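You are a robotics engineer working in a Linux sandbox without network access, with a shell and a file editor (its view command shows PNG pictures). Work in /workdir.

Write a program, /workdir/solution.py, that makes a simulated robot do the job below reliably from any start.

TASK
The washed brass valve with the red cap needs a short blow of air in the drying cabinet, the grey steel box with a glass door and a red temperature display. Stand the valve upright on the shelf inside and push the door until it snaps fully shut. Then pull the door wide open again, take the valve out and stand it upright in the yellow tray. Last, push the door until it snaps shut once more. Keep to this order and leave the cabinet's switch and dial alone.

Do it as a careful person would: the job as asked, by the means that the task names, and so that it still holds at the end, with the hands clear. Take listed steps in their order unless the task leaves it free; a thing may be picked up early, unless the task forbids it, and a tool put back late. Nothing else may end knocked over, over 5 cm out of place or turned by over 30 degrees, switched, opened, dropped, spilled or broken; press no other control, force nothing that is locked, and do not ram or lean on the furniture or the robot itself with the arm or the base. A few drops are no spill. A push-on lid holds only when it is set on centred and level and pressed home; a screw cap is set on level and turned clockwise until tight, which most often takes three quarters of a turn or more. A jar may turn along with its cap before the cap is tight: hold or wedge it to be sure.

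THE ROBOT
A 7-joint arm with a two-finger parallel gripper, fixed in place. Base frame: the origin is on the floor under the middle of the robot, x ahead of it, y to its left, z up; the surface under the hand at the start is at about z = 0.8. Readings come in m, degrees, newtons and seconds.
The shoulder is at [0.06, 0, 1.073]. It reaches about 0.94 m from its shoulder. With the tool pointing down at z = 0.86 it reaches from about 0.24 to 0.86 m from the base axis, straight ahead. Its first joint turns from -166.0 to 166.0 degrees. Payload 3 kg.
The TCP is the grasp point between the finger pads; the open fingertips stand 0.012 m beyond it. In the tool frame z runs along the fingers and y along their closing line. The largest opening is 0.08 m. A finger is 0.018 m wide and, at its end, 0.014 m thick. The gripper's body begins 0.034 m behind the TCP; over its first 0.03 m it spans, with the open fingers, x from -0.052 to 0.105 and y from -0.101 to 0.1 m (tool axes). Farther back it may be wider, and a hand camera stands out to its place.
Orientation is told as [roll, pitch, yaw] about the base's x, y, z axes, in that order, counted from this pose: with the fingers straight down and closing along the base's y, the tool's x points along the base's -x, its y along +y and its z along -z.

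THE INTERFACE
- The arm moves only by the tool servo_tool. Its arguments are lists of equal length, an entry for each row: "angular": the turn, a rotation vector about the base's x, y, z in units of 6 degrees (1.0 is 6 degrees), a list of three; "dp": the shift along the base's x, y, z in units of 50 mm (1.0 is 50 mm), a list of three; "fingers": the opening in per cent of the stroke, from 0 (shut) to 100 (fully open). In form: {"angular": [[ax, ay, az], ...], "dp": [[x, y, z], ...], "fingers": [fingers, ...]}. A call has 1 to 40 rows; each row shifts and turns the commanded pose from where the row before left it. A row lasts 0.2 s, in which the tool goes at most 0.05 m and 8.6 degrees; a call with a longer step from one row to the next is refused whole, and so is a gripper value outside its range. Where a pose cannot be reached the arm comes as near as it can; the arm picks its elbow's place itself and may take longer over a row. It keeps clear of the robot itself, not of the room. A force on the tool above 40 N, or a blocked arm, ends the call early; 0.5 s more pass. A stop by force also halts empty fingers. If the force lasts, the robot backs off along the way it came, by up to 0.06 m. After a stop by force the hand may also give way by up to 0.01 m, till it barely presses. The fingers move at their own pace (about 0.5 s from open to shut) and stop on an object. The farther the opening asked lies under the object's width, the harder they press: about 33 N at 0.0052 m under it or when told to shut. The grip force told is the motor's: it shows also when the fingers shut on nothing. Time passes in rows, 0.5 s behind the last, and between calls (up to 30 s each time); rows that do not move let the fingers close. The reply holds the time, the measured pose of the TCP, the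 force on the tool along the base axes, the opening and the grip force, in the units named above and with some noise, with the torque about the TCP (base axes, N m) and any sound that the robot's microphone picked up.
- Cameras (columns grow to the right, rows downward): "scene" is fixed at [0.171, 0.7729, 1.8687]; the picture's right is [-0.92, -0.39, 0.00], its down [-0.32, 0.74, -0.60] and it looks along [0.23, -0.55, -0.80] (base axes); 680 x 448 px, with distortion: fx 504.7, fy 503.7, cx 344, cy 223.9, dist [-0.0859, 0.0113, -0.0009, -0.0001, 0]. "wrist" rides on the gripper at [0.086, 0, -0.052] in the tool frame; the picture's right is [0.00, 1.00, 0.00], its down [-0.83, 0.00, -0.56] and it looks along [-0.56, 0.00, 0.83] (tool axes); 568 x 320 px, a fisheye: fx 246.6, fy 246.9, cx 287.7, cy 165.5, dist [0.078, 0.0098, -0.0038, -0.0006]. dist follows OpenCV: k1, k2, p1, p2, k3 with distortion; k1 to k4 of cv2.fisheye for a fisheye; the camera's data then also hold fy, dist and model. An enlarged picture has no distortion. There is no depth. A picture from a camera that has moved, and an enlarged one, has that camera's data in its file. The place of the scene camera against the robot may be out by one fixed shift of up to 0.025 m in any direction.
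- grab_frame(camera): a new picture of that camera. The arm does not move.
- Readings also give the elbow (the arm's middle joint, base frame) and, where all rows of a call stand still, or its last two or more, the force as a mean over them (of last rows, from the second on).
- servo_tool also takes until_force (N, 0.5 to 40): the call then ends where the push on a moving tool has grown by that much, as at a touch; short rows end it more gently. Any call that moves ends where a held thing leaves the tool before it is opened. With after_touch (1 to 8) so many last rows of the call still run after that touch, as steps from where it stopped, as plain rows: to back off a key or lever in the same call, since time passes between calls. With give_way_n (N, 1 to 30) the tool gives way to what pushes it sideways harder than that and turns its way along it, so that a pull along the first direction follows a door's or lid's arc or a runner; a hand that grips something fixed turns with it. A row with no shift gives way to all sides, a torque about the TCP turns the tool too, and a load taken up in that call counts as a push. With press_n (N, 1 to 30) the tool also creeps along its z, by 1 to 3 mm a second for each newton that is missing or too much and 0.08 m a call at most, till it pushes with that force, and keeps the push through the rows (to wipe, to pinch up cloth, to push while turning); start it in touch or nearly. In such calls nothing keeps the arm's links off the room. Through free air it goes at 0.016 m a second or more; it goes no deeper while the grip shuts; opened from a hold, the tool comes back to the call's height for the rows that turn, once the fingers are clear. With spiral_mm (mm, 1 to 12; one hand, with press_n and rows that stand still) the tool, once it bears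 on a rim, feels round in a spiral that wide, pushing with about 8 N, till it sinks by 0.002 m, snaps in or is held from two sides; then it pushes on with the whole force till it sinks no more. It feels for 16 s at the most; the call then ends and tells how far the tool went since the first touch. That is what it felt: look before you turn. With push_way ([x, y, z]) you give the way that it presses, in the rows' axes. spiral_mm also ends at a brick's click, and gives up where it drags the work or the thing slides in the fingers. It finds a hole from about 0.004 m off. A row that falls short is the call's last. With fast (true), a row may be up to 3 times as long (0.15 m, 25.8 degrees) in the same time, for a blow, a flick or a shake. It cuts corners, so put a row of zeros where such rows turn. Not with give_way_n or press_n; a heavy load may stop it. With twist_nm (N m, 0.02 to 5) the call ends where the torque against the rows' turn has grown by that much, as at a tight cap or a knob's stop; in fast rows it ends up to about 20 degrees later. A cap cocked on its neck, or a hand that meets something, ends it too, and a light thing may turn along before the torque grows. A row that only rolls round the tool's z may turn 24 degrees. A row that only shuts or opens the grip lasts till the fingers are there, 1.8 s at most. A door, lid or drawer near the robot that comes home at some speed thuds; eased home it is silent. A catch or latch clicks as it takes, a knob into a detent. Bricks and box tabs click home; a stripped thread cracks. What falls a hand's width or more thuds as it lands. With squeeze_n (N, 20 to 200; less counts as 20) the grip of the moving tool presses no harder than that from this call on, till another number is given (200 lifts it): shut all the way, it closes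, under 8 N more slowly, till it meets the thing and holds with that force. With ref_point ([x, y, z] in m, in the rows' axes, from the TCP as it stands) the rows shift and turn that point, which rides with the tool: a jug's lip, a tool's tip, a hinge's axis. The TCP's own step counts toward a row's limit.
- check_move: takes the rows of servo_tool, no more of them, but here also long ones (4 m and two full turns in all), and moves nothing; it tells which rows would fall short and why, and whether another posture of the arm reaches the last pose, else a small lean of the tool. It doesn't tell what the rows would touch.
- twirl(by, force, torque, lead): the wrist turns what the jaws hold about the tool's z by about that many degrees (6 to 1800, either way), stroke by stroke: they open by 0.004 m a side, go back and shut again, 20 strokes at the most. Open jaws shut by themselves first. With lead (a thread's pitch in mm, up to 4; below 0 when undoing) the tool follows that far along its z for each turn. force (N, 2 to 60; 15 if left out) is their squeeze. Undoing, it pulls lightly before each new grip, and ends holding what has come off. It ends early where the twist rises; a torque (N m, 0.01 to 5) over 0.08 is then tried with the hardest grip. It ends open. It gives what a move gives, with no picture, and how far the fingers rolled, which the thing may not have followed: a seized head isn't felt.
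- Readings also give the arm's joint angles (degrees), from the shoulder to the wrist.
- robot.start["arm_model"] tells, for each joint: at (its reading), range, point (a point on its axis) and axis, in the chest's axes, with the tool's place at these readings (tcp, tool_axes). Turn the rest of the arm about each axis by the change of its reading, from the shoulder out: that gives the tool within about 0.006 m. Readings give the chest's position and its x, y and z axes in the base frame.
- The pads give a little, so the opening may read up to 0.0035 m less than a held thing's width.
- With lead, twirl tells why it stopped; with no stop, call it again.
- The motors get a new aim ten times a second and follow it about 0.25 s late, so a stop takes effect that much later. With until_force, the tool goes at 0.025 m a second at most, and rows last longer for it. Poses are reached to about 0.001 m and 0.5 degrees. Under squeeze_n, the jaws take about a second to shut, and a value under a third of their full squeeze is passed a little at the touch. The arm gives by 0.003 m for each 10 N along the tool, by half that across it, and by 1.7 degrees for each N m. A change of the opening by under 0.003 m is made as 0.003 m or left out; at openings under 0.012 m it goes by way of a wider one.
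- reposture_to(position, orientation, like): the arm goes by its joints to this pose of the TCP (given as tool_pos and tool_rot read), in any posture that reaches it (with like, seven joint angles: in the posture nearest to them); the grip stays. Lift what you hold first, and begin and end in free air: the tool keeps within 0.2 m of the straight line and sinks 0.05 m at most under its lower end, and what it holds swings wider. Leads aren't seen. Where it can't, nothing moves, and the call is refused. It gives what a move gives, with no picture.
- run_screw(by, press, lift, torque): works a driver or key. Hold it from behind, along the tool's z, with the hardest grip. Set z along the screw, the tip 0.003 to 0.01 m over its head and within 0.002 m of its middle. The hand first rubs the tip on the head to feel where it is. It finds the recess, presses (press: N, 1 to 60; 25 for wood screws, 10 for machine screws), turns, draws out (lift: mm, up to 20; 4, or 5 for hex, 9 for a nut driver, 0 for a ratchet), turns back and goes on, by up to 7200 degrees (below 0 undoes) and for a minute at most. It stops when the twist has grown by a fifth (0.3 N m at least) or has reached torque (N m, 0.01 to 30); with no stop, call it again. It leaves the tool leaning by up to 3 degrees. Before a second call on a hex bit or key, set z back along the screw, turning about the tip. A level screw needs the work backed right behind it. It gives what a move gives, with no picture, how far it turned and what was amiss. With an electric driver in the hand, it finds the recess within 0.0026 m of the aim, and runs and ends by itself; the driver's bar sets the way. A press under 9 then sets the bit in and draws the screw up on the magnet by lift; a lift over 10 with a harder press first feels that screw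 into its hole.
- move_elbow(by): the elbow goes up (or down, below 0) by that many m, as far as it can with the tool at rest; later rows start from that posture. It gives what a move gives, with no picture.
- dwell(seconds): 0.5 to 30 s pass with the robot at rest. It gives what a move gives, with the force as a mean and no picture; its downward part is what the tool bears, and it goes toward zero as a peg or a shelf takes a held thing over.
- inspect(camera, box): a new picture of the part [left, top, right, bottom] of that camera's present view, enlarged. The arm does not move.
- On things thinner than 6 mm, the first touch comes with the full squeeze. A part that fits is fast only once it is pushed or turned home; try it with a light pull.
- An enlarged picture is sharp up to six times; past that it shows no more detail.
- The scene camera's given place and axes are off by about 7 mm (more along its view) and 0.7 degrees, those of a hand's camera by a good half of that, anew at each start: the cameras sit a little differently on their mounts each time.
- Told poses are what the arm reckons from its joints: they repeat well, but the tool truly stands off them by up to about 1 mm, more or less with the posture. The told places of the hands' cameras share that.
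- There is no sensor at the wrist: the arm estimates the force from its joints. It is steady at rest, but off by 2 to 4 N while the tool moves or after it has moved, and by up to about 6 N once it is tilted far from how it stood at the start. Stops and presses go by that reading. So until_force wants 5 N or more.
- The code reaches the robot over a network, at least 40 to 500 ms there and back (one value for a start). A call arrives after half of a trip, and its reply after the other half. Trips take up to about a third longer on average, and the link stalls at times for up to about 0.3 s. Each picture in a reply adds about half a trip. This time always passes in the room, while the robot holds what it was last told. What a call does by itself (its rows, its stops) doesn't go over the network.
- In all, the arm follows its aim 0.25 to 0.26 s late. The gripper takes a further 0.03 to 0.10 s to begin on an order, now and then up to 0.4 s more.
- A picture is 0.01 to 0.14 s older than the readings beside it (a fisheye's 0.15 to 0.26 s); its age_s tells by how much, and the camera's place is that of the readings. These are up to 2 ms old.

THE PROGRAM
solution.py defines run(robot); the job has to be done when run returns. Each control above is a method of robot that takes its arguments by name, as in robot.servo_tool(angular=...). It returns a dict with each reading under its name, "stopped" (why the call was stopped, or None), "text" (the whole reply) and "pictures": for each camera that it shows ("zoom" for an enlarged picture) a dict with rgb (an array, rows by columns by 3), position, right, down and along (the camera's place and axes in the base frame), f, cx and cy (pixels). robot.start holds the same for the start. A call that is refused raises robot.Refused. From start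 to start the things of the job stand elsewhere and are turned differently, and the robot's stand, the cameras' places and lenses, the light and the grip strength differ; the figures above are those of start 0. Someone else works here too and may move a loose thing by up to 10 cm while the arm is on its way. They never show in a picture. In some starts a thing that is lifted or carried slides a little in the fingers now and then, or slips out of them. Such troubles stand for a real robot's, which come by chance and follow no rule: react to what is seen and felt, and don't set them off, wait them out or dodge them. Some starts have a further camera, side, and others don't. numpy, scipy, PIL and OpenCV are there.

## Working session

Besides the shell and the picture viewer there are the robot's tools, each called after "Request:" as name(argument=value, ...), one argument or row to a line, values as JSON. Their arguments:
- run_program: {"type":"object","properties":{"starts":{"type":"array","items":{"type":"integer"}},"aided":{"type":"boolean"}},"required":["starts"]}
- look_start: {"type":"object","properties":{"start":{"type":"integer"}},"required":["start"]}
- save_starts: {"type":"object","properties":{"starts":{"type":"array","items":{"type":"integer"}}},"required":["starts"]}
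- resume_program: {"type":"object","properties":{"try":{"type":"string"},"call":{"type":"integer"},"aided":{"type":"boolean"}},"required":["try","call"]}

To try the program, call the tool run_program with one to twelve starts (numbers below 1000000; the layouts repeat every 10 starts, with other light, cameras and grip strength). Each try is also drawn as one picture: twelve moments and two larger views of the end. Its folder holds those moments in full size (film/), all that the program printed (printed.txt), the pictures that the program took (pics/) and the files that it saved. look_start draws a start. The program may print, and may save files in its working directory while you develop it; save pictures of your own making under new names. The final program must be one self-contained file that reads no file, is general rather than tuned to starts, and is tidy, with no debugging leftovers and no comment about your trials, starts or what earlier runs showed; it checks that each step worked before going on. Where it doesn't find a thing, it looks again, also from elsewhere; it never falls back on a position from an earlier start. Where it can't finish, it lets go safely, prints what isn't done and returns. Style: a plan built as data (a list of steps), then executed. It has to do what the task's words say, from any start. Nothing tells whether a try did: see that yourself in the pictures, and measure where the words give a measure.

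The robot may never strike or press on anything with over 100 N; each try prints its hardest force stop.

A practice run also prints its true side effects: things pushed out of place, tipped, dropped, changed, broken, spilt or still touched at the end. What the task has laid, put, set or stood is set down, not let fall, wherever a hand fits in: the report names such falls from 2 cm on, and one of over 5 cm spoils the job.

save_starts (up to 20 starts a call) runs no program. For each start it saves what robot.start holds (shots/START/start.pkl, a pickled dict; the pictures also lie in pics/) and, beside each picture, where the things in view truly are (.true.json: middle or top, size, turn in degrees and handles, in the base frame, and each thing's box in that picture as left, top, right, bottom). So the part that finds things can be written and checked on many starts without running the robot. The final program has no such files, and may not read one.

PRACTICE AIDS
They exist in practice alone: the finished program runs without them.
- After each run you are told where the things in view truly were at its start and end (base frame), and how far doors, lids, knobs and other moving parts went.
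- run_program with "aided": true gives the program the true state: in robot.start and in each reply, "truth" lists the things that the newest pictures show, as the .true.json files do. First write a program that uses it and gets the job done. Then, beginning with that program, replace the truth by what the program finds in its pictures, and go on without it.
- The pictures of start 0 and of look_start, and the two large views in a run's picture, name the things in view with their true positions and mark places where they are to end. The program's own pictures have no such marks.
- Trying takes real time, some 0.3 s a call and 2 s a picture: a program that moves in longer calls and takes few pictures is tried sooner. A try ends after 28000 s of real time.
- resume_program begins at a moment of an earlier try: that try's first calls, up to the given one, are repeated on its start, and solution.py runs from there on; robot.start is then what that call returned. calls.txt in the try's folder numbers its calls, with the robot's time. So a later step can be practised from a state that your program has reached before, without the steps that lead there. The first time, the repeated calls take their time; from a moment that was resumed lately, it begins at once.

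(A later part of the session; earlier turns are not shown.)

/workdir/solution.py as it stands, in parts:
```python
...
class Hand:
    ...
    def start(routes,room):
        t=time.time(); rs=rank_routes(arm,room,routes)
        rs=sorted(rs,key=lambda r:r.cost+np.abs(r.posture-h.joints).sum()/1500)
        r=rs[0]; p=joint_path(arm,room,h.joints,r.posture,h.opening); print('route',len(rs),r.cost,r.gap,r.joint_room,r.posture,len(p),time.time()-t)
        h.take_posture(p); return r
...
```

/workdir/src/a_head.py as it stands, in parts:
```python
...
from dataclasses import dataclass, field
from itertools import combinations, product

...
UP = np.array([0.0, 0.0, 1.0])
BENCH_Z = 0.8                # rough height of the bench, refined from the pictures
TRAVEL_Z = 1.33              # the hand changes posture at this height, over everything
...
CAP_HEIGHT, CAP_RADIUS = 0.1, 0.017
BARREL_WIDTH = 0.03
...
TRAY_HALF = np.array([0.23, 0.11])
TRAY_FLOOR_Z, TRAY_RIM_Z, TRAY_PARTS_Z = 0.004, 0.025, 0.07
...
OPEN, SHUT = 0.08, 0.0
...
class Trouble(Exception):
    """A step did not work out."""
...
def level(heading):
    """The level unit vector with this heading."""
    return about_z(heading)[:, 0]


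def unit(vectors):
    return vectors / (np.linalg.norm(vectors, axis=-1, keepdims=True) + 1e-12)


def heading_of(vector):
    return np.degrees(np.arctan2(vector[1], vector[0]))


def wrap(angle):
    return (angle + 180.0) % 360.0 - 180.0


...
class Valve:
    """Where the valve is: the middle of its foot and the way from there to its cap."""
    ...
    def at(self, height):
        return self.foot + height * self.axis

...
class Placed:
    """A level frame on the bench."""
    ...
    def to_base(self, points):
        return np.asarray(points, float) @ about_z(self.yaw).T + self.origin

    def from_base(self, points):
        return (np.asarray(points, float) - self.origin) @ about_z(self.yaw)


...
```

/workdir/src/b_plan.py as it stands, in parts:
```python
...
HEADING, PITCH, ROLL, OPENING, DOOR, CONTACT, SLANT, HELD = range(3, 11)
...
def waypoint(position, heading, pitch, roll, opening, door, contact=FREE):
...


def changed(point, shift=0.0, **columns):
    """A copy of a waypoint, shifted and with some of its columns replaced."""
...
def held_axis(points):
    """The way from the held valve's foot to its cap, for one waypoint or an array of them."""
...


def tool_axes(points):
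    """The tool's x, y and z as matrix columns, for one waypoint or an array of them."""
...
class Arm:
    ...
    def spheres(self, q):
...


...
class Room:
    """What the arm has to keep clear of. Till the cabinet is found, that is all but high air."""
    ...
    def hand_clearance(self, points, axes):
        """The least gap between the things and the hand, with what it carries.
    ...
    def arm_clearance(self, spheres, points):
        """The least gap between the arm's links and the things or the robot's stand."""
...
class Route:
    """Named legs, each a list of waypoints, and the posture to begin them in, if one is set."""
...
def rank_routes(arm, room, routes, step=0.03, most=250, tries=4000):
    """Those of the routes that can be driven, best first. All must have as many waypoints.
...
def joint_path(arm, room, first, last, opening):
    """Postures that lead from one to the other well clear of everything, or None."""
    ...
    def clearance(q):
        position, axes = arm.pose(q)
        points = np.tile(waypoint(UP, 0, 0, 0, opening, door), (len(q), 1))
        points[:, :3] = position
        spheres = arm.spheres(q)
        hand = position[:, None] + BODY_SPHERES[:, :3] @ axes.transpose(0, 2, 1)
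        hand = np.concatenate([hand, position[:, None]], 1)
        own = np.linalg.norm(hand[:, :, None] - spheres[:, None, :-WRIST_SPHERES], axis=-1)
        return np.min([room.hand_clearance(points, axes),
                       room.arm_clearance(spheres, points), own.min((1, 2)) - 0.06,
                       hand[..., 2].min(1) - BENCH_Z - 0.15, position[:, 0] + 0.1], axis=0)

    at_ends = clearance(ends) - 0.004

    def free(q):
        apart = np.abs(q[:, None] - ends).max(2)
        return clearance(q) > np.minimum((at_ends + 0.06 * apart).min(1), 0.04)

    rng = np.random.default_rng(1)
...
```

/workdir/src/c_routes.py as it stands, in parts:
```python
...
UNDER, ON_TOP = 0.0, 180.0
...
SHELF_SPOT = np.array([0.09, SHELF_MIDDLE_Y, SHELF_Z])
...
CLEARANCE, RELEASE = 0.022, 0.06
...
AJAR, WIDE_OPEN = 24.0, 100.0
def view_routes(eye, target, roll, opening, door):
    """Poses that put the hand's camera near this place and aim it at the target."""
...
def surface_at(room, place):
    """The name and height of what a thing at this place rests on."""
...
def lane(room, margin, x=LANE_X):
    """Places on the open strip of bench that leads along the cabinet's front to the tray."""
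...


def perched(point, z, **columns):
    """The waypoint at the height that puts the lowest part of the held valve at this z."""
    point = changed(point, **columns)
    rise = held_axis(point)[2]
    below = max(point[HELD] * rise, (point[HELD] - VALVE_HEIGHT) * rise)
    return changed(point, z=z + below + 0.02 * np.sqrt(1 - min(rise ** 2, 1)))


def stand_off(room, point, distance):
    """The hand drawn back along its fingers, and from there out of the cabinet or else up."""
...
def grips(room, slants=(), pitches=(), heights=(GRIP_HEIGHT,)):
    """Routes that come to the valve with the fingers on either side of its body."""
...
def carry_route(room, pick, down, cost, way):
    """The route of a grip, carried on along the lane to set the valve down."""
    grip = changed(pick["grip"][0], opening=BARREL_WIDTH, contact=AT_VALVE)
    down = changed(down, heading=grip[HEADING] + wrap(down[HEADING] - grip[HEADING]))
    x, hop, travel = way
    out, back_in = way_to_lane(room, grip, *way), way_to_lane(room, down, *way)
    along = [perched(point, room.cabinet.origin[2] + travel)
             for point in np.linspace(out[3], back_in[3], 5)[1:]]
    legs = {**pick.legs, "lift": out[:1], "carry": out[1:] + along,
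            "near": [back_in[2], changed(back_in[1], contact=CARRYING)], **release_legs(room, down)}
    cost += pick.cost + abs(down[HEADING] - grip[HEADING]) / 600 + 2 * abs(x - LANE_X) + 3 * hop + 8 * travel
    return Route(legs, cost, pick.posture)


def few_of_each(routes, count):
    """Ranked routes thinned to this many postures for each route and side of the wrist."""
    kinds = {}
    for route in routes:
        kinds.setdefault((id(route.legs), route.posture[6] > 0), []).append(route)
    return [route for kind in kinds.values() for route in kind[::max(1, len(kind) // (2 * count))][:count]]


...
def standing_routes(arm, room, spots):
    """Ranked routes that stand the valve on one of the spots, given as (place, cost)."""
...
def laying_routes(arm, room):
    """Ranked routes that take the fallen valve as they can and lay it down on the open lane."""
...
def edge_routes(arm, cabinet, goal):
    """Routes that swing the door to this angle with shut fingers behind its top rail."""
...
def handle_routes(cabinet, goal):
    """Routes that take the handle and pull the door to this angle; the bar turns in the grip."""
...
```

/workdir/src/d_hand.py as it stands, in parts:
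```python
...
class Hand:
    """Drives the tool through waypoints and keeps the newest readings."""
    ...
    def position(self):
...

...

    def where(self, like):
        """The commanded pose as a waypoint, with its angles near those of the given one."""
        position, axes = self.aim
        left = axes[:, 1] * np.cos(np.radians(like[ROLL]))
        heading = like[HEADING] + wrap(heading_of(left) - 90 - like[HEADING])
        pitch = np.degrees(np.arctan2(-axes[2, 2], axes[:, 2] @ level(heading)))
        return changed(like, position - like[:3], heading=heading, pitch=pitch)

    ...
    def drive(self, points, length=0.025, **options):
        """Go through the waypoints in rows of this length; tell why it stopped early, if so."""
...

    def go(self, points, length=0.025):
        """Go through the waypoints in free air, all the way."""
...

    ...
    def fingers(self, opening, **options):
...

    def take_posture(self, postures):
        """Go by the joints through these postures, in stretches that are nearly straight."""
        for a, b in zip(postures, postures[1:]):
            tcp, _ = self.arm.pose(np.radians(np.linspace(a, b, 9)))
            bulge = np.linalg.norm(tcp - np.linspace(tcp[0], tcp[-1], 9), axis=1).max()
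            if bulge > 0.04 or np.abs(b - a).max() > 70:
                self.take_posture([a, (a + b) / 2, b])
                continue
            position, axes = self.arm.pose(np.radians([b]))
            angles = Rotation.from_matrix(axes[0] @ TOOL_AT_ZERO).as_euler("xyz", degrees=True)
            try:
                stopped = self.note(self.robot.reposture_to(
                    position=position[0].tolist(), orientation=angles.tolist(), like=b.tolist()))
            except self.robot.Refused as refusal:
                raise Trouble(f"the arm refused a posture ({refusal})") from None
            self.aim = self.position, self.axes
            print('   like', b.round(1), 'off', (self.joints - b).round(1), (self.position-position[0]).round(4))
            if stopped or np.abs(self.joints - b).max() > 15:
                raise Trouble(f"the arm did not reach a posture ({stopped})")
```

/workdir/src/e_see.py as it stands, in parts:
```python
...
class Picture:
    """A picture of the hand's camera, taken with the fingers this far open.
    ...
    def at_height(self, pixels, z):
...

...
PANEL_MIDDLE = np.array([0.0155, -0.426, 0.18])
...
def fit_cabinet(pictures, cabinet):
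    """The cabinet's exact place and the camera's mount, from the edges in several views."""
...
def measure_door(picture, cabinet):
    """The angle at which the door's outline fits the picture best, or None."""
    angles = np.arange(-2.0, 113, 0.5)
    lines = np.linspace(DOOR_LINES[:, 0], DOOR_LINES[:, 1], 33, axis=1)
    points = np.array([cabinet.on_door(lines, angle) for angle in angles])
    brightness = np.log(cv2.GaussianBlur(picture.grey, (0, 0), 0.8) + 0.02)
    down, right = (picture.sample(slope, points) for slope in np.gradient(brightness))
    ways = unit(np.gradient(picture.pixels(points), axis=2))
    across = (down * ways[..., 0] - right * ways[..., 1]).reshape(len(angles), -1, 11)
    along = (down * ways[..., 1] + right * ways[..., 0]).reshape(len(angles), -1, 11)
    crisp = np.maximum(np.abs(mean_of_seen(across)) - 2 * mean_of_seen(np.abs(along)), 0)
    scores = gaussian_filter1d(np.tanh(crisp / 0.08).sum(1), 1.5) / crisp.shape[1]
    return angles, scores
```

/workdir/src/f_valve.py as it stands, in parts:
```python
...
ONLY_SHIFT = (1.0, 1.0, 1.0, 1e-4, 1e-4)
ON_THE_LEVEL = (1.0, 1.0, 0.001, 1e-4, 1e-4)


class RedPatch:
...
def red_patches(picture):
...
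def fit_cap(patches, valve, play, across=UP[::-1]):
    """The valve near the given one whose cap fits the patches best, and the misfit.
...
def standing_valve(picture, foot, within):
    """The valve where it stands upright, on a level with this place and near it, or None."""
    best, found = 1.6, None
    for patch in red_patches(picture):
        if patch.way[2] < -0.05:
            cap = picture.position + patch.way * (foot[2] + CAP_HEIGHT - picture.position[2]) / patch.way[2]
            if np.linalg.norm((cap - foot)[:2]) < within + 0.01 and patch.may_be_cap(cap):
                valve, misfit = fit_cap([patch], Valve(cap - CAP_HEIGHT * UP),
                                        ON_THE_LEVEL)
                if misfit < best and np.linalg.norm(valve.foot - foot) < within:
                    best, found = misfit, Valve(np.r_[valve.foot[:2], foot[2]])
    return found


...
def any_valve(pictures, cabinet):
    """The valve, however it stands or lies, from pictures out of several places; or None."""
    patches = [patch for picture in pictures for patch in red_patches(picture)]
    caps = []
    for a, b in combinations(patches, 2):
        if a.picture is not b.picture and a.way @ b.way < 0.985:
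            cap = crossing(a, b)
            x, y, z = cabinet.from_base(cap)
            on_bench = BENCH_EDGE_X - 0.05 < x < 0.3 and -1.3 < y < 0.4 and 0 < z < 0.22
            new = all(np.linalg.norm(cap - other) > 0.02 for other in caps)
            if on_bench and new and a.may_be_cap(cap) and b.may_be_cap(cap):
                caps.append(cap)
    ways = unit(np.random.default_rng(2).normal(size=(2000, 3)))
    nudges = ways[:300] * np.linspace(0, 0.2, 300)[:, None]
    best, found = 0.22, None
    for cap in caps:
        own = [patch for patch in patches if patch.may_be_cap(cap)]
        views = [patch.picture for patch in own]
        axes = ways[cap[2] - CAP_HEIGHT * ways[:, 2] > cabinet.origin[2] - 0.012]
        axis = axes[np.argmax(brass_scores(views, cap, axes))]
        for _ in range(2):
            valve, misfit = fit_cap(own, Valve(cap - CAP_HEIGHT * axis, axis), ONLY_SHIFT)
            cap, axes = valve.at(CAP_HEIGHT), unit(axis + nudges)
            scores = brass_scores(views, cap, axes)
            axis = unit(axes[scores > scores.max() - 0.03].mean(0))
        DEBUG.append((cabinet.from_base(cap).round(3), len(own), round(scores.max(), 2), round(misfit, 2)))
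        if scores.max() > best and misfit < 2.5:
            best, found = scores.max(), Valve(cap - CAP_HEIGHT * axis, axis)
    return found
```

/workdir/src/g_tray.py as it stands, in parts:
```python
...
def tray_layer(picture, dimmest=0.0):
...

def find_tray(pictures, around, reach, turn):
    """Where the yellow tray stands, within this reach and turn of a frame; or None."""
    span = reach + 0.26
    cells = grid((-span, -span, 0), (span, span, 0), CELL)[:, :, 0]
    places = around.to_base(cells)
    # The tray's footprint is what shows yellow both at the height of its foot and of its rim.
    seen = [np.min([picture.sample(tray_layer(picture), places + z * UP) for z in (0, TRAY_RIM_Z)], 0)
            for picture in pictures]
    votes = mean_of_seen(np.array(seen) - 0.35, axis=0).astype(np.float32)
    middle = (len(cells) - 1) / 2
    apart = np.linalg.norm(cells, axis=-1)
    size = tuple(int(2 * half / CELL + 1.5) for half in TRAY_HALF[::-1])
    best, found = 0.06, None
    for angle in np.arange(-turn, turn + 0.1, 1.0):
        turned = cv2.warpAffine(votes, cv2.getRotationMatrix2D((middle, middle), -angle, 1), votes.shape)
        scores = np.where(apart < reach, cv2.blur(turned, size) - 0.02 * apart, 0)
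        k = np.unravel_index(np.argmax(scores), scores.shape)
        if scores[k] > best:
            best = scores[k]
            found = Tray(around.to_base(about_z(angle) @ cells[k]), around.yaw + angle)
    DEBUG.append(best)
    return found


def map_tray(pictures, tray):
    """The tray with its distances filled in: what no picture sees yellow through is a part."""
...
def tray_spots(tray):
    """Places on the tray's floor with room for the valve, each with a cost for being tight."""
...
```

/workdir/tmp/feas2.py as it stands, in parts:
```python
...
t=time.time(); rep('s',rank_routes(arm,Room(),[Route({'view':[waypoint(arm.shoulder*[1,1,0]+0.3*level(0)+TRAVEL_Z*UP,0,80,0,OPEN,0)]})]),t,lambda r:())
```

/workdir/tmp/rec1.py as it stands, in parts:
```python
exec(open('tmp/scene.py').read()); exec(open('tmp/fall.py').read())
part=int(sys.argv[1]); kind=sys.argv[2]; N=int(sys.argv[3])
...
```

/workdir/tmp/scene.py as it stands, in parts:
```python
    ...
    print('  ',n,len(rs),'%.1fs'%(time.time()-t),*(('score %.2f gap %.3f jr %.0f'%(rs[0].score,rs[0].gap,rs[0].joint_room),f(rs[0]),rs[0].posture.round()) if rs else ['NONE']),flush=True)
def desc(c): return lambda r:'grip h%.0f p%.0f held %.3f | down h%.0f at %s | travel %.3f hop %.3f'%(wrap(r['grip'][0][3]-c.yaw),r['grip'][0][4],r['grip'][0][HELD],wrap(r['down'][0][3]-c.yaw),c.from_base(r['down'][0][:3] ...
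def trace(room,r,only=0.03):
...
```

```bash
cd /workdir && python - <<'EOF'
def sub(f,a,b):
    s=open(f).read(); assert s.count(a)==1,(f,a,s.count(a)); open(f,'w').write(s.replace(a,b))
sub('src/c_routes.py','''    legs = {**pick.legs, "lift": out[:1], "carry": out[1:] + along,''','''    legs = {**pick.legs, "lift": out[:1], "out": out[1:], "along": along,''')
sub('tmp/scene.py',"r['carry'][-1]","r['along'][-1]")
sub('src/b_plan.py','''        return np.min([room.hand_clearance(points, axes),
                       room.arm_clearance(spheres, points), own.min((1, 2)) - 0.06,
                       hand[..., 2].min(1) - BENCH_Z - 0.15, position[:, 0] + 0.1], axis=0)

    at_ends = clearance(ends) - 0.004

    def free(q):
        apart = np.abs(q[:, None] - ends).max(2)
        return clearance(q) > np.minimum((at_ends + 0.06 * apart).min(1), 0.04)
''','''        return np.array([room.hand_clearance(points, axes),
                         room.arm_clearance(spheres, points), own.min((1, 2)) - 0.06,
                         hand[..., 2].min(1) - BENCH_Z - 0.15, position[:, 0] + 0.1])

    at_ends = clearance(ends)[:, None] - 0.004

    def free(q):
        apart = np.abs(q[:, None] - ends).max(2)
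        return (clearance(q) > np.minimum((at_ends + 0.06 * apart).min(2), 0.04)).all(0)
''')
sub('src/d_hand.py','''            print('   like', b.round(1), 'off', (self.joints - b).round(1), (self.position-position[0]).round(4))
            if stopped or np.abs(self.joints - b).max() > 15:
                raise''','''            reached, wanted = self.arm.spheres(np.radians([self.joints, b]))[:, 2:]
            if stopped or np.abs(reached - wanted).max() > 0.05:
                raise''')
sub('src/d_hand.py','''    def where(self, like):''','''    def grips(self, width):
        """Whether the fingers press on something about this wide."""
        return self.reading["grasp_force"] > 8 and 0.55 * width < self.width < 1.4 * width

    def where(self, like):''')
sub('src/e_see.py','''    return angles, scores
''','''    best = np.argmax(scores)
    rival = scores[np.abs(angles - angles[best]) > 8].max()
    DEBUG.append(('door', angles[best], scores[best].round(2), rival.round(2)))  # DEV
    return max(angles[best], 0.0) if scores[best] > max(0.18, 1.4 * rival) else None
''')
sub('src/f_valve.py','''        DEBUG.append((cabinet.from_base(cap).round(3), len(own), round(scores.max(), 2), round(misfit, 2)))
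''','''        DEBUG.append(('cap', cabinet.from_base(cap).round(3), axis, len(own), round(scores.max(), 2), round(misfit, 2)))  # DEV
''')
sub('src/g_tray.py','''    DEBUG.append(best)
''','''    DEBUG.append(('tray', best))  # DEV
''')
sub('src/f_valve.py','best, found = 1.6, None','best, found = 1.4, None')
s=open('src/f_valve.py').read()
s+='''

def settled(valve, room, slack):
    """The valve set right if it is within this many degrees of standing or lying on a surface."""
    cap = valve.at(CAP_HEIGHT)
    for place in (valve.foot, valve.at(0.05)):
        _, z = surface_at(room, place)
        if valve.lean < slack and abs(cap[2] - z - CAP_HEIGHT) < 0.012:
            return Valve(np.r_[cap[:2], z])
        if abs(valve.lean - 90) < slack and abs(cap[2] - z - CAP_RADIUS) < 0.008:
            axis = unit(valve.axis * [1, 1, 0])
            return Valve(np.r_[cap[:2], z + CAP_RADIUS] - CAP_HEIGHT * axis, axis)
    return valve


def cap_offset(picture, point):
    """How far the held valve's cap is from where this waypoint has it, in tool axes; or None."""
    axes, axis = tool_axes(point), held_axis(point)
    valve = Valve(point[:3] + 0.003 * axes[:, 2] - point[HELD] * axis, axis)
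    cap = valve.at(CAP_HEIGHT)
    for patch in red_patches(picture)[:3]:
        sight = cap - picture.position
        if patch.way @ unit(sight) > 0.95 and 0.02 < patch.across * np.linalg.norm(sight) < 0.05:
            found, misfit = fit_cap([patch], valve, IN_THE_HAND, axes[:, 2])
            DEBUG.append(('held', (found.at(CAP_HEIGHT) - cap) @ axes, found.axis @ axes - axis @ axes, misfit))  # DEV
            if misfit < 2:
                return (found.at(CAP_HEIGHT) - cap) @ axes
    return None


'''
s=s.replace('''ON_THE_LEVEL = (1.0, 1.0, 0.001, 1e-4, 1e-4)
''','''ON_THE_LEVEL = (1.0, 1.0, 0.001, 1e-4, 1e-4)
IN_THE_HAND = (0.02, 0.02, 0.05, 0.01, 0.06)
''')
open('src/f_valve.py','w').write(s)
s=open('src/g_tray.py').read()
s=s.rstrip('\n')+'''


def tray_has_moved(picture, tray):
    """Whether much yellow shows next to the place where the tray was."""
    rows, columns = np.nonzero(tray_layer(picture)[::4, ::4])
    pixels = 4 * np.c_[columns, rows]
    beyond = np.min([(np.abs(tray.from_base(picture.at_height(pixels, z))[:, :2]) - TRAY_HALF).max(1)
                     for z in tray.origin[2] + np.linspace(0, TRAY_RIM_Z, 4)], 0)
    near = np.linalg.norm(picture.at_height(pixels, tray.origin[2]) - picture.position, axis=1) < 0.45
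    strays = (near & (beyond > 0.015) & (beyond < 0.15)).sum()
    DEBUG.append(('strays', strays, near.sum()))  # DEV
    return strays > 40 + 0.08 * near.sum()


'''
open('src/g_tray.py','w').write(s)
EOF
cat > src/h_job.py <<'EOF'
# ---------------------------------------------------------------- the job

# Views in the cabinet's frame: where the camera is, what it looks at, and the hand's roll.
HIGH_VIEW = ((-0.3, -0.72, 0.55), (0.0, -0.43, 0.15), ON_TOP)
RIGHT_VIEW = ((-0.33, -0.6, 0.55), (0.0, -0.42, 0.12), UNDER)
LEFT_VIEW = ((-0.36, -0.16, 0.55), (0.0, -0.25, 0.12), UNDER)
BEARINGS = (0.0, 45.0, -45.0, 90.0, -90.0)
HANDLE_WIDTH = 0.012
TOUCH = 7.0                  # newtons that tell that the valve rests on something
MOST_MOVES, MOST_TRIES = 8, 6


class Job:
    """What is known of the room, and the steps that the plan is made of."""

    def __init__(self, robot):
        self.robot, self.hand = robot, Hand(robot)
        self.arm, self.room, self.mount = self.hand.arm, Room(), np.zeros(6)
        self.last_seen = None        # about where the valve is when its pose is not known
        self.was_set_down = False    # whether the valve was last left by setting it down
        self.slide = np.zeros(3)     # how far the valve has slid in the fingers, in tool axes

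    @property
    def cabinet(self):
        return self.room.cabinet

    # ---- getting about

    def ranked(self, routes):
        return rank_routes(self.arm, self.room, routes)

    def begin(self, routes):
        """Bring the arm to the start of the best of these ranked routes, and return that route."""
        joints = self.hand.joints
        routes = sorted(routes, key=lambda route: route.score + np.abs(route.posture - joints).sum() / 1500)
        for route in routes[:6]:
            opening = route.points()[0, OPENING]
            path = joint_path(self.arm, self.room, joints, route.posture, max(opening, self.hand.width))
            if path is not None:
                self.hand.take_posture(path)
                if self.hand.opening != opening:
                    self.hand.fingers(opening)
                return route
        raise Trouble("the arm finds no clear way")

    def let_go(self):
        """Put down or let loose whatever the fingers hold, and draw the hand back."""
        hand = self.hand
        if self.cabinet is None:
            return
        if hand.opening == SHUT and hand.grips(BARREL_WIDTH):
            hand.shift(-0.13 * UP, 0.004, until_force=TOUCH)
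        if hand.opening == SHUT and hand.width > 0.005:
            hand.fingers(min(hand.width + 0.026, OPEN))
        way = hand.axes[:, 2]
        here = waypoint(hand.position, heading_of(way), -np.degrees(np.arcsin(way[2])), ON_TOP, OPEN, 0)
        for point in stand_off(self.room, here, 0.05):
            hand.shift(point[:3] - hand.position, 0.01, until_force=20)

    # ---- looking

    def picture(self):
        return Picture(self.robot.grab_frame(camera="wrist")["pictures"]["wrist"], self.hand.width, self.mount)

    def close_up(self, picture, target):
        middle = picture.pixels(target)
        box = np.clip([middle - 85, middle + 85], 0, picture.size).astype(int)
        if (box[1] - box[0]).min() < 60:
            raise Trouble("the cabinet's panel is out of view")
        reply = self.robot.inspect(camera="wrist", box=box.ravel().tolist())
        return Picture(reply["pictures"]["zoom"], self.hand.width, self.mount)

    def look(self, eye, target, rolls):
        """A picture from about this place, in a list that is empty if the arm can't get there."""
        door = self.cabinet.door if self.cabinet else 0.0
        routes = self.ranked([route for roll in rolls for route in view_routes(eye, target, roll, OPEN, door)])
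        if not routes:
            return []
        self.begin(routes)
        return [self.picture()]

    def look_from(self, view, cabinet=None):
        eye, target, roll = view
        return self.look(*(cabinet or self.cabinet).to_base([eye, target]), [roll])

    def look_around(self):
        """Pictures from high over the bench, one bearing after another."""
        for bearing in BEARINGS:
            place = self.arm.shoulder * [1, 1, 0] + 0.36 * level(bearing) + TRAVEL_Z * UP
            door = self.cabinet.door if self.cabinet else 0.0
            routes = self.ranked([Route({"view": [waypoint(place, bearing, 80, UNDER, OPEN, door)]})])
            if routes:
                self.begin(routes)
                yield self.picture()

    def look_closely(self, place):
        """Pictures of this place from its right and its left."""
        x, y, _ = self.cabinet.from_base(place)
        eyes = self.cabinet.to_base([(min(x - 0.12, -0.17), y + side, 0.33) for side in (-0.13, 0.13)])
        return [picture for eye in eyes for picture in self.look(eye, place, [UNDER, ON_TOP])]

    def find_cabinet(self):
        """Measure where the cabinet stands; return the pictures taken for it."""
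        self.hand.shift((TRAVEL_Z - self.hand.position[2]) * UP)
        for rough in filter(None, map(spot_cabinet, self.look_around())):
            pictures, close_ups = [], []
            for view in (HIGH_VIEW, RIGHT_VIEW, LEFT_VIEW):
                for picture in self.look_from(view, rough):
                    pictures.append(picture)
                    close_ups.append(self.close_up(picture, rough.to_base(PANEL_MIDDLE)))
            for guess in filter(None, chain([rough], map(spot_cabinet, pictures))):
                cabinet, mount = fit_cabinet(pictures + close_ups, guess)
                if cabinet:
                    self.room.cabinet, self.mount = cabinet, mount
                    return pictures
        raise Trouble("the cabinet was not found")

    def find_door(self, pictures=()):
        """Measure how far the door is open, in these pictures or else in new ones."""
        new = (picture for view in (RIGHT_VIEW, HIGH_VIEW) for picture in self.look_from(view))
        for picture in chain(pictures, new):
            angle = measure_door(picture, self.cabinet)
            if angle is not None:
                self.cabinet.door = angle
                return angle
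        raise Trouble("the door was not made out")

    def find_tray(self, pictures):
        """Measure where the tray stands and what lies in it, beginning with these pictures."""
        around = Placed(self.cabinet.to_base([-0.12, -0.45, 0]), self.cabinet.yaw + 90)
        tray = fit_tray(pictures, around, 0.7, 90) or fit_tray(list(self.look_around()), around, 1.0, 90)
        if tray:
            bearing = heading_of(tray.origin - self.arm.shoulder)
            for offset, roll in ((0.22 * level(bearing), UNDER), (0.2 * level(bearing + 90), ON_TOP)):
                pictures = pictures + self.look(tray.origin - offset + 0.42 * UP, tray.origin, [roll])
            tray = fit_tray(pictures, tray, 0.15, 45)
        if not tray:
            raise Trouble("the tray was not found")
        self.room.tray = map_tray(pictures, tray)

    def find_valve(self):
        """Find the valve, near where it was last seen or anywhere else, and see how it rests."""
        pictures = [] if self.last_seen is None else self.look_closely(self.last_seen)
        valve = any_valve(pictures, self.cabinet)
        if not valve:
            pictures += [picture for view in (LEFT_VIEW, RIGHT_VIEW, HIGH_VIEW) for picture in self.look_from(view)]
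            valve = any_valve(pictures, self.cabinet) or any_valve(pictures + list(self.look_around()), self.cabinet)
        if not valve:
            raise Trouble("the valve was not found")
        if len(pictures) != 2 or np.linalg.norm((valve.at(0.06) - self.last_seen)[:2]) > 0.08:
            self.room.valve = valve
            valve = any_valve(self.look_closely(valve.at(0.06)), self.cabinet) or valve
        self.room.valve = settled(valve, self.room, 9)
        self.last_seen = valve.at(0.06)

    def lose_valve(self, place):
        """Forget the valve's pose, but for its being on what lies under this place."""
        self.room.valve = None
        self.last_seen = np.r_[place[:2], surface_at(self.room, place)[1] + 0.03]

    # ---- the valve

    def reach_valve(self, route):
        """Bring the fingers round the valve, following it by eye; tell if it is still there."""
        valve, shift = self.room.valve, np.zeros(3)
        for leg in ("ready", "grip"):
            if valve.lean < 1:
                self.room.valve = standing_valve(self.picture(), valve.foot, 0.13)
                if self.room.valve is None:
                    self.lose_valve(valve.foot)
                    raise Trouble("the valve no longer stands where it was")
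                shift = self.room.valve.foot - valve.foot
                if np.linalg.norm(shift) > 0.008:
                    if leg == "grip":
                        self.hand.go(route["view"])
                    return False
            self.hand.go([changed(point, shift) for point in route[leg]], 0.012)
        return True

    def with_slide(self, point):
        """The waypoint shifted so that the valve is where it would be had it not slid."""
        return changed(point, -tool_axes(point) @ self.slide)

    def check_hold(self):
        if not self.hand.grips(BARREL_WIDTH):
            raise Trouble("the valve is not in the fingers")

    def bring(self, points, length=0.025):
        """Go through the waypoints with the valve in hand."""
        try:
            self.hand.go([self.with_slide(point) for point in points], length)
        finally:
            self.check_hold()

    def set_down(self, point):
        """Lower the valve to this waypoint till it is borne, and open the fingers."""
        hand, rest = self.hand, self.with_slide(point)
        hand.drive([changed(rest, 0.008 * UP)], 0.004, until_force=TOUCH)
        for _ in range(3):
            self.check_hold()
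            touched = hand.drive([changed(rest, -0.014 * UP)], 0.001, until_force=TOUCH)
            if hand.position[2] < rest[2] + 0.005:
                break
        self.check_hold()
        if not touched or hand.position[2] > rest[2] + 0.009:
            raise Trouble("the valve did not come to rest at the height it should")
        hand.fingers(RELEASE)

    def carry(self, route):
        """Grip the valve, carry it along the route and set it down; else put it back."""
        hand, grip, down = self.hand, route["grip"][0], route["down"][0]
        hand.fingers(SHUT)
        self.slide, self.was_set_down, passed = np.zeros(3), False, [grip]
        try:
            self.check_hold()
            at_first = cap_offset(self.picture(), hand.where(grip))
            for leg in ("lift", "out", "along", "near", "over"):
                passed += route[leg]
                self.bring(route[leg], 0.01 if leg == "lift" else 0.025)
                picture = self.picture()
                offset = cap_offset(picture, hand.where(passed[-1]))
                if at_first is not None and offset is not None:
                    self.slide = offset - np.clip(at_first, -0.005, 0.005)
                if self.room.tray and tray_has_moved(picture, self.room.tray):
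                    self.room.tray = None
                    raise Trouble("the tray no longer stands where it was")
            self.set_down(down)
            self.was_set_down = True
        except Trouble:
            if hand.grips(BARREL_WIDTH):
                self.bring(way_back(passed, hand.position))
                self.set_down(grip)
            raise
        finally:
            self.lose_valve(hand.position)
        hand.go(stand_off(self.room, hand.where(down), 0.05), 0.012)
        if held_axis(down)[2] > 0.98:
            foot = down[:3] + 0.003 * tool_axes(down)[:, 2]
            self.room.valve = standing_valve(self.picture(), np.r_[foot[:2], surface_at(self.room, foot)[1]], 0.008)

    def valve_routes(self, surface):
        """Routes that stand the valve on this surface, or else bring it a move nearer to that."""
        arm, room = self.arm, self.room
        spots = tray_spots(room.tray) if surface == "tray" else [(self.cabinet.to_base(SHELF_SPOT), 0.0)]
        return ((room.valve.lean < 1 and standing_routes(arm, room, spots))
                or standing_routes(arm, room, bench_spots(room)) or laying_routes(arm, room))

    # ---- the door

    def pull_handle(self):
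        """Take the handle and pull the door out of its catch till it stands ajar."""
        hand = self.hand
        route = self.begin(self.ranked(handle_routes(self.cabinet, AJAR)))
        hand.go(route["grip"], 0.012)
        hand.fingers(SHUT)
        for points, length in ((route["pull"][:1], 0.002), (route["pull"][1:2], 0.002), (route["pull"][2:], 0.01)):
            if not hand.grips(HANDLE_WIDTH):
                raise Trouble("the handle is not in the fingers")
            hand.go(points, length)
        hand.fingers(route["release"][0][OPENING])
        hand.go(route["off"])
        self.cabinet.door = AJAR

    def reach_edge(self, goal):
        """Put the shut fingers behind the door's top rail; return the route that swings it."""
        route = self.begin(self.ranked(edge_routes(self.arm, self.cabinet, goal)))
        if self.hand.drive(route["ready"], 0.005, until_force=12):
            raise Trouble("the fingers met something beside the door")
        return route

    def press_home(self, route):
        """Swing the door to and press it, a little at a time, till its catch has taken."""
        hand, inward = self.hand, level(self.cabinet.yaw)
        shut = route["sweep"][-1]
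        hand.heard = ""
        hand.go(route["sweep"][:-1] + [changed(shut, -0.022 * inward)], 0.015)
        enough = 35.0
        for _ in range(25):
            stopped = hand.shift(0.002 * inward, 0.001)
            push = -hand.force @ inward
            if stopped or push > enough:
                return (hand.position - shut[:3]) @ inward > -0.008 or "heard: click" in hand.heard
            if "heard: click" in hand.heard:
                enough = min(enough, max(push + 7, 20.0))
        return False

    # ---- the steps of the plan

    def survey(self):
        self.room = Room()
        pictures = self.find_cabinet()
        self.find_door(pictures[:2][::-1])
        self.find_tray(pictures)
        valve = any_valve(pictures, self.cabinet)
        if valve and settled(valve, self.room, 20).lean < 1:
            self.room.valve = settled(valve, self.room, 20)

    def stand_valve(self, surface):
        if surface == "tray" and self.room.valve and surface_at(self.room, self.room.valve.foot)[0] == "shelf":
            self.room.tray = None
        for _ in range(MOST_MOVES):
            if self.room.tray is None:
                self.find_tray(self.look_from(LEFT_VIEW) + self.look_from(RIGHT_VIEW))
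            if self.room.valve is None:
                self.find_valve()
            valve = self.room.valve
            arrived = valve.lean < 1 and surface_at(self.room, valve.foot)[0] == surface
            if arrived and self.was_set_down:
                return
            routes = self.valve_routes(surface)
            if not routes and arrived:
                return
            if not routes:
                self.lose_valve(valve.at(0.06))
                raise Trouble("the hand can't get at the valve")
            route = self.begin(routes)
            if self.reach_valve(route):
                self.carry(route)
        raise Trouble("the valve did not get to its place")

    def shut_door(self):
        route = self.reach_edge(0.0)
        latched = self.press_home(route)
        self.hand.go(route["off"], 0.012)
        self.cabinet.door = 0.0
        if self.find_door() > 3 or not latched:
            raise Trouble("the door did not snap shut")

    def open_door(self):
        if self.cabinet.door < AJAR - 8:
            self.pull_handle()
        if self.cabinet.door < WIDE_OPEN - 8:
            route = self.reach_edge(WIDE_OPEN)
            self.hand.go(route["sweep"] + route["off"], 0.015)
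            self.cabinet.door = WIDE_OPEN
            if self.find_door() < WIDE_OPEN - 8:
                raise Trouble("the door is not wide open")

    def recover(self, step):
        """After trouble in this step: get the hand free, and look again at what it was about."""
        self.let_go()
        if step in (Job.shut_door, Job.open_door):
            self.find_door()


PLAN = [
    ("find the cabinet, the tray and the valve", Job.survey),
    ("see that the door stands wide open", Job.open_door),
    ("stand the valve on the shelf", Job.stand_valve, "shelf"),
    ("push the door shut", Job.shut_door),
    ("pull the door wide open", Job.open_door),
    ("stand the valve in the tray", Job.stand_valve, "tray"),
    ("push the door shut again", Job.shut_door),
]


def attempt(job, name, step, *arguments):
    """Try a step till it has worked; tell whether it did."""
    for tried in range(MOST_TRIES):
        try:
            if tried:
                job.recover(step)
            step(job, *arguments)
            return True
        except (Trouble, job.robot.Refused) as trouble:
            print(f"{name}: {trouble}")
    return False


def run(robot):
    job = Job(robot)
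    for number, entry in enumerate(PLAN):
        if not attempt(job, *entry):
            job.let_go()
            print("Not done: " + "; ".join(name for name, *_ in PLAN[number:]))
            return
    print("All steps are done.")
EOF
python - <<'EOF'
def sub(f,a,b):
    s=open(f).read(); assert s.count(a)==1,(f,a,s.count(a)); open(f,'w').write(s.replace(a,b))
sub('/workdir/src/a_head.py','from itertools import combinations, product','from itertools import chain, combinations, product')
s=open('/workdir/src/b_plan.py').read().replace('chain','stops'); open('/workdir/src/b_plan.py','w').write(s)
for f in ('src/g_tray.py','tmp/scene.py','tmp/v4.py'):
    s=open('/workdir/'+f).read().replace('find_tray(','fit_tray('); open('/workdir/'+f,'w').write(s)
sub('/workdir/src/c_routes.py','''def perched(''','''def bench_spots(room):
    """Places on the lane to stand the valve on for a fresh grip, each with a cost."""
    return [(place, 0.0) for place in lane(room, 0.09)[:8][::-3]]


def perched(''')
sub('/workdir/src/c_routes.py','''def few_of_each(''','''def way_back(points, position):
    """The waypoints that lie behind this place on the way through them, last first, but the start."""
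    places = np.array(points)[:, :3]
    apart = np.linalg.norm(places - position, axis=1)
    detours = apart[:-1] + apart[1:] - np.linalg.norm(np.diff(places, axis=0), axis=1)
    return points[max(np.argmin(detours), 1):0:-1]


def few_of_each(''')
EOF
cat > tmp/dev.py <<'EOF'

# ---- development harness
import time, json, builtins, pickle, traceback
_LOG=open('log.txt','w')
def log(*a): builtins.print(*a,file=_LOG,flush=True)
def print(*a): builtins.print(*a); log('PRINT',*a)
np.set_printoptions(precision=4,suppress=True,linewidth=220,legacy='1.25')
class _D:
    def append(s,x): log('      dbg',x)
DEBUG=_D(); PIC=[]; JOB=[]; N=[0]
def _valve(r):
    T={t['name']:t for t in r.get('truth',[]) if 'centre' in t}
    if 'relief valve' not in T: return ''
    v=T['relief valve']; c=T.get('setting cap')
    return 'V %s tilt %s cap %s'%(v['centre'],v['tilt'],c and c['centre'])
_note=Hand.note
def note(s,r):
    extra=[l[:70] for l in r['text'].split('\n') if l.split(':')[0] not in ('t','tool_pos','tool_rot','ft_force','ft_torque','grip_width','grasp_force','joint angles','elbow','chest position','chest axes','mean force',"joints allow a turn about the tool's z of")]
    N[0]+=1
    log('  #%d t'%N[0],r['t'],r['tool_pos'],r['tool_rot'],'F',r['ft_force'],'w',r['grip_width'],r['grasp_force'],np.round(r['joint angles']).astype(int).tolist(),_valve(r),extra or '')
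    return _note(s,r)
Hand.note=note
class Spy:
    def __init__(s,robot): s.robot=robot; s.start=robot.start; s.Refused=robot.Refused
    def __getattr__(s,n):
        f=getattr(s.robot,n)
        if n not in('grab_frame','inspect'): return f
        def g(**k):
            r=f(**k); N[0]+=1; h=JOB[0].hand; tag=[x.name for x in traceback.extract_stack() if x.name not in('g','picture','wrapped','<genexpr>','<listcomp>')][-2:]
            PIC.append(dict(tag='/'.join(tag),n=N[0],t=h.reading['t'],truth=r.get('truth',[]),tool_pos=h.reading['tool_pos'],tool_rot=h.reading['tool_rot'],width=h.width))
            json.dump(PIC,open('truth.json','w')); log('  #%d picture'%N[0],PIC[-1]['tag'],_valve(r),[t.get('now') for t in r.get('truth',[]) if t['name']=='dryer door']); return r
        return g
def _trace(name):
    f=getattr(Job,name)
    def wrapped(s,*a,**k):
        log('>',name,*[x for x in a if isinstance(x,(str,float))]); t=time.process_time()
        r=f(s,*a,**k); room=s.room; c=room.cabinet
        if name=='begin':
            log('   route',list(r.legs),'score %.2f gap %.3f jr %.0f'%(r.score,r.gap,r.joint_room),r.posture.round())
            if 'down' in r.legs:
                g,d=r['grip'][0],r['down'][0]; log('   grip',c.from_base(g[:3]),'h%.0f p%.0f slant %.0f held %.3f'%(wrap(g[3]-c.yaw),g[4],g[SLANT],g[HELD]),'down',c.from_base(d[:3]),'h%.0f p%.0f'%(wrap(d[3]-c.yaw),d[4]))
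        if name in('find_valve','survey','carry','reach_valve') and room.valve: log('   valve centre',room.valve.at(0.045),'cap',room.valve.at(0.103),'lean %.0f'%room.valve.lean,'local',c.from_base(room.valve.at(0.058)),'way %.0f'%wrap(heading_of(room.valve.axis)-c.yaw))
        if name=='survey': log('   cabinet',c.origin,c.yaw,c.door,'mount',s.mount,'tray',room.tray.origin,room.tray.yaw)
        if name=='valve_routes': log('   routes',len(r),'%.1fs'%(time.process_time()-t))
        if name in('survey','find_tray','find_valve','find_door'):
            pickle.dump(dict(cabinet=c and (c.origin,c.yaw,c.door),mount=s.mount,tray=room.tray and (room.tray.origin,room.tray.yaw,room.tray.distances.astype(np.float16)),valve=room.valve and (room.valve.foot,room.valve.axis)),open('state_%03d_%s.pkl'%(N[0],name),'wb'))
        return r
    setattr(Job,name,wrapped); return wrapped
_steps={getattr(Job,n):_trace(n) for n in 'begin let_go find_cabinet find_door find_tray find_valve reach_valve set_down carry valve_routes pull_handle reach_edge press_home survey stand_valve shut_door open_door'.split()}
PLAN=[(e[0],_steps[e[1]],*e[2:]) for e in PLAN]
_init=Job.__init__
def init(s,robot): _init(s,robot); JOB.append(s)
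Job.__init__=init
_run=run
def run(robot):
    try: _run(Spy(robot))
    except Exception: log(traceback.format_exc()); raise
EOF
cat > tmp/build.sh <<'EOF'
cd /workdir
if [ "$1" = final ]; then cat src/[a-h]_*.py | grep -v '# DEV$' > solution.py; else cat src/[a-h]_*.py tmp/dev.py $1 > solution.py; fi
python -m pyflakes solution.py 2>/dev/null; python -c "import ast;ast.parse(open('solution.py').read())"; wc -l solution.py
EOF
sh tmp/build.sh
```

```text
1823 solution.py
```

Request:
run_program(
  starts=[104],
  aided=true,
)

```text
start 104: the program ran to its end; ended at 316 s after 156 calls; force stops 0; side effects: none; picture: runs/008_start104/film.png
truly, at the start (base frame, m): relief valve middle [0.578, -0.013, 0.845], turned -167.0 degrees; drying shelf top [0.813, -0.234, 0.886], turned -135.0 degrees; dryer door middle [0.72, 0.15, 0.98], turned to 100.0 degrees (shut 0.0, open 110.0); stripped parts tray top [0.19, -0.407, 0.804], turned 39.0 degrees; setting cap middle [0.578, -0.013, 0.903], turned to 0.0 degrees (shut 0.0, open 180.0); dryer heat dial middle [0.531, -0.3, 1.01], turned to 0.0 degrees (shut 0.0, open 120.0)
truly, at the end (base frame, m): relief valve middle [0.234, -0.319, 0.849], turned 129.0 degrees; drying shelf top [0.813, -0.234, 0.886], turned -135.0 degrees; dryer door middle [0.705, -0.129, 0.98], turned to -0.0 degrees (shut 0.0, open 110.0); stripped parts tray top [0.19, -0.407, 0.804], turned 39.0 degrees; dryer heat dial middle [0.531, -0.3, 1.01], turned to 0.0 degrees (shut 0.0, open 120.0); setting cap middle [0.234, -0.319, 0.906], turned to 0.0 degrees (shut 0.0, open 180.0)
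truly, parts that move: dryer door turns from 0 (shut) to 110 (open) degrees: 100 at the start, -0 to 100.2 on the way, -0 at the end; setting cap turns from 0 (shut) to 180 (open) degrees: 0 at the start, 0 to 0 on the way, 0 at the end; dryer heat dial turns from 0 (shut) to 120 (open) degrees: 0 at the start, 0 to 0 on the way, 0 at the end; fan switch turns from 0 (shut) to 90 (open) degrees: 90 at the start, 90 to 90 on the way, 90 at the end; coil button slides from 0 (shut) to 4 (open) mm: -0 at the start, -0 to -0 on the way, -0 at the end; bath start button slides from 0 (shut) to 4 (open) mm: -0 at the start, -0 to -0 on the way, -0 at the end
All steps are done.
```

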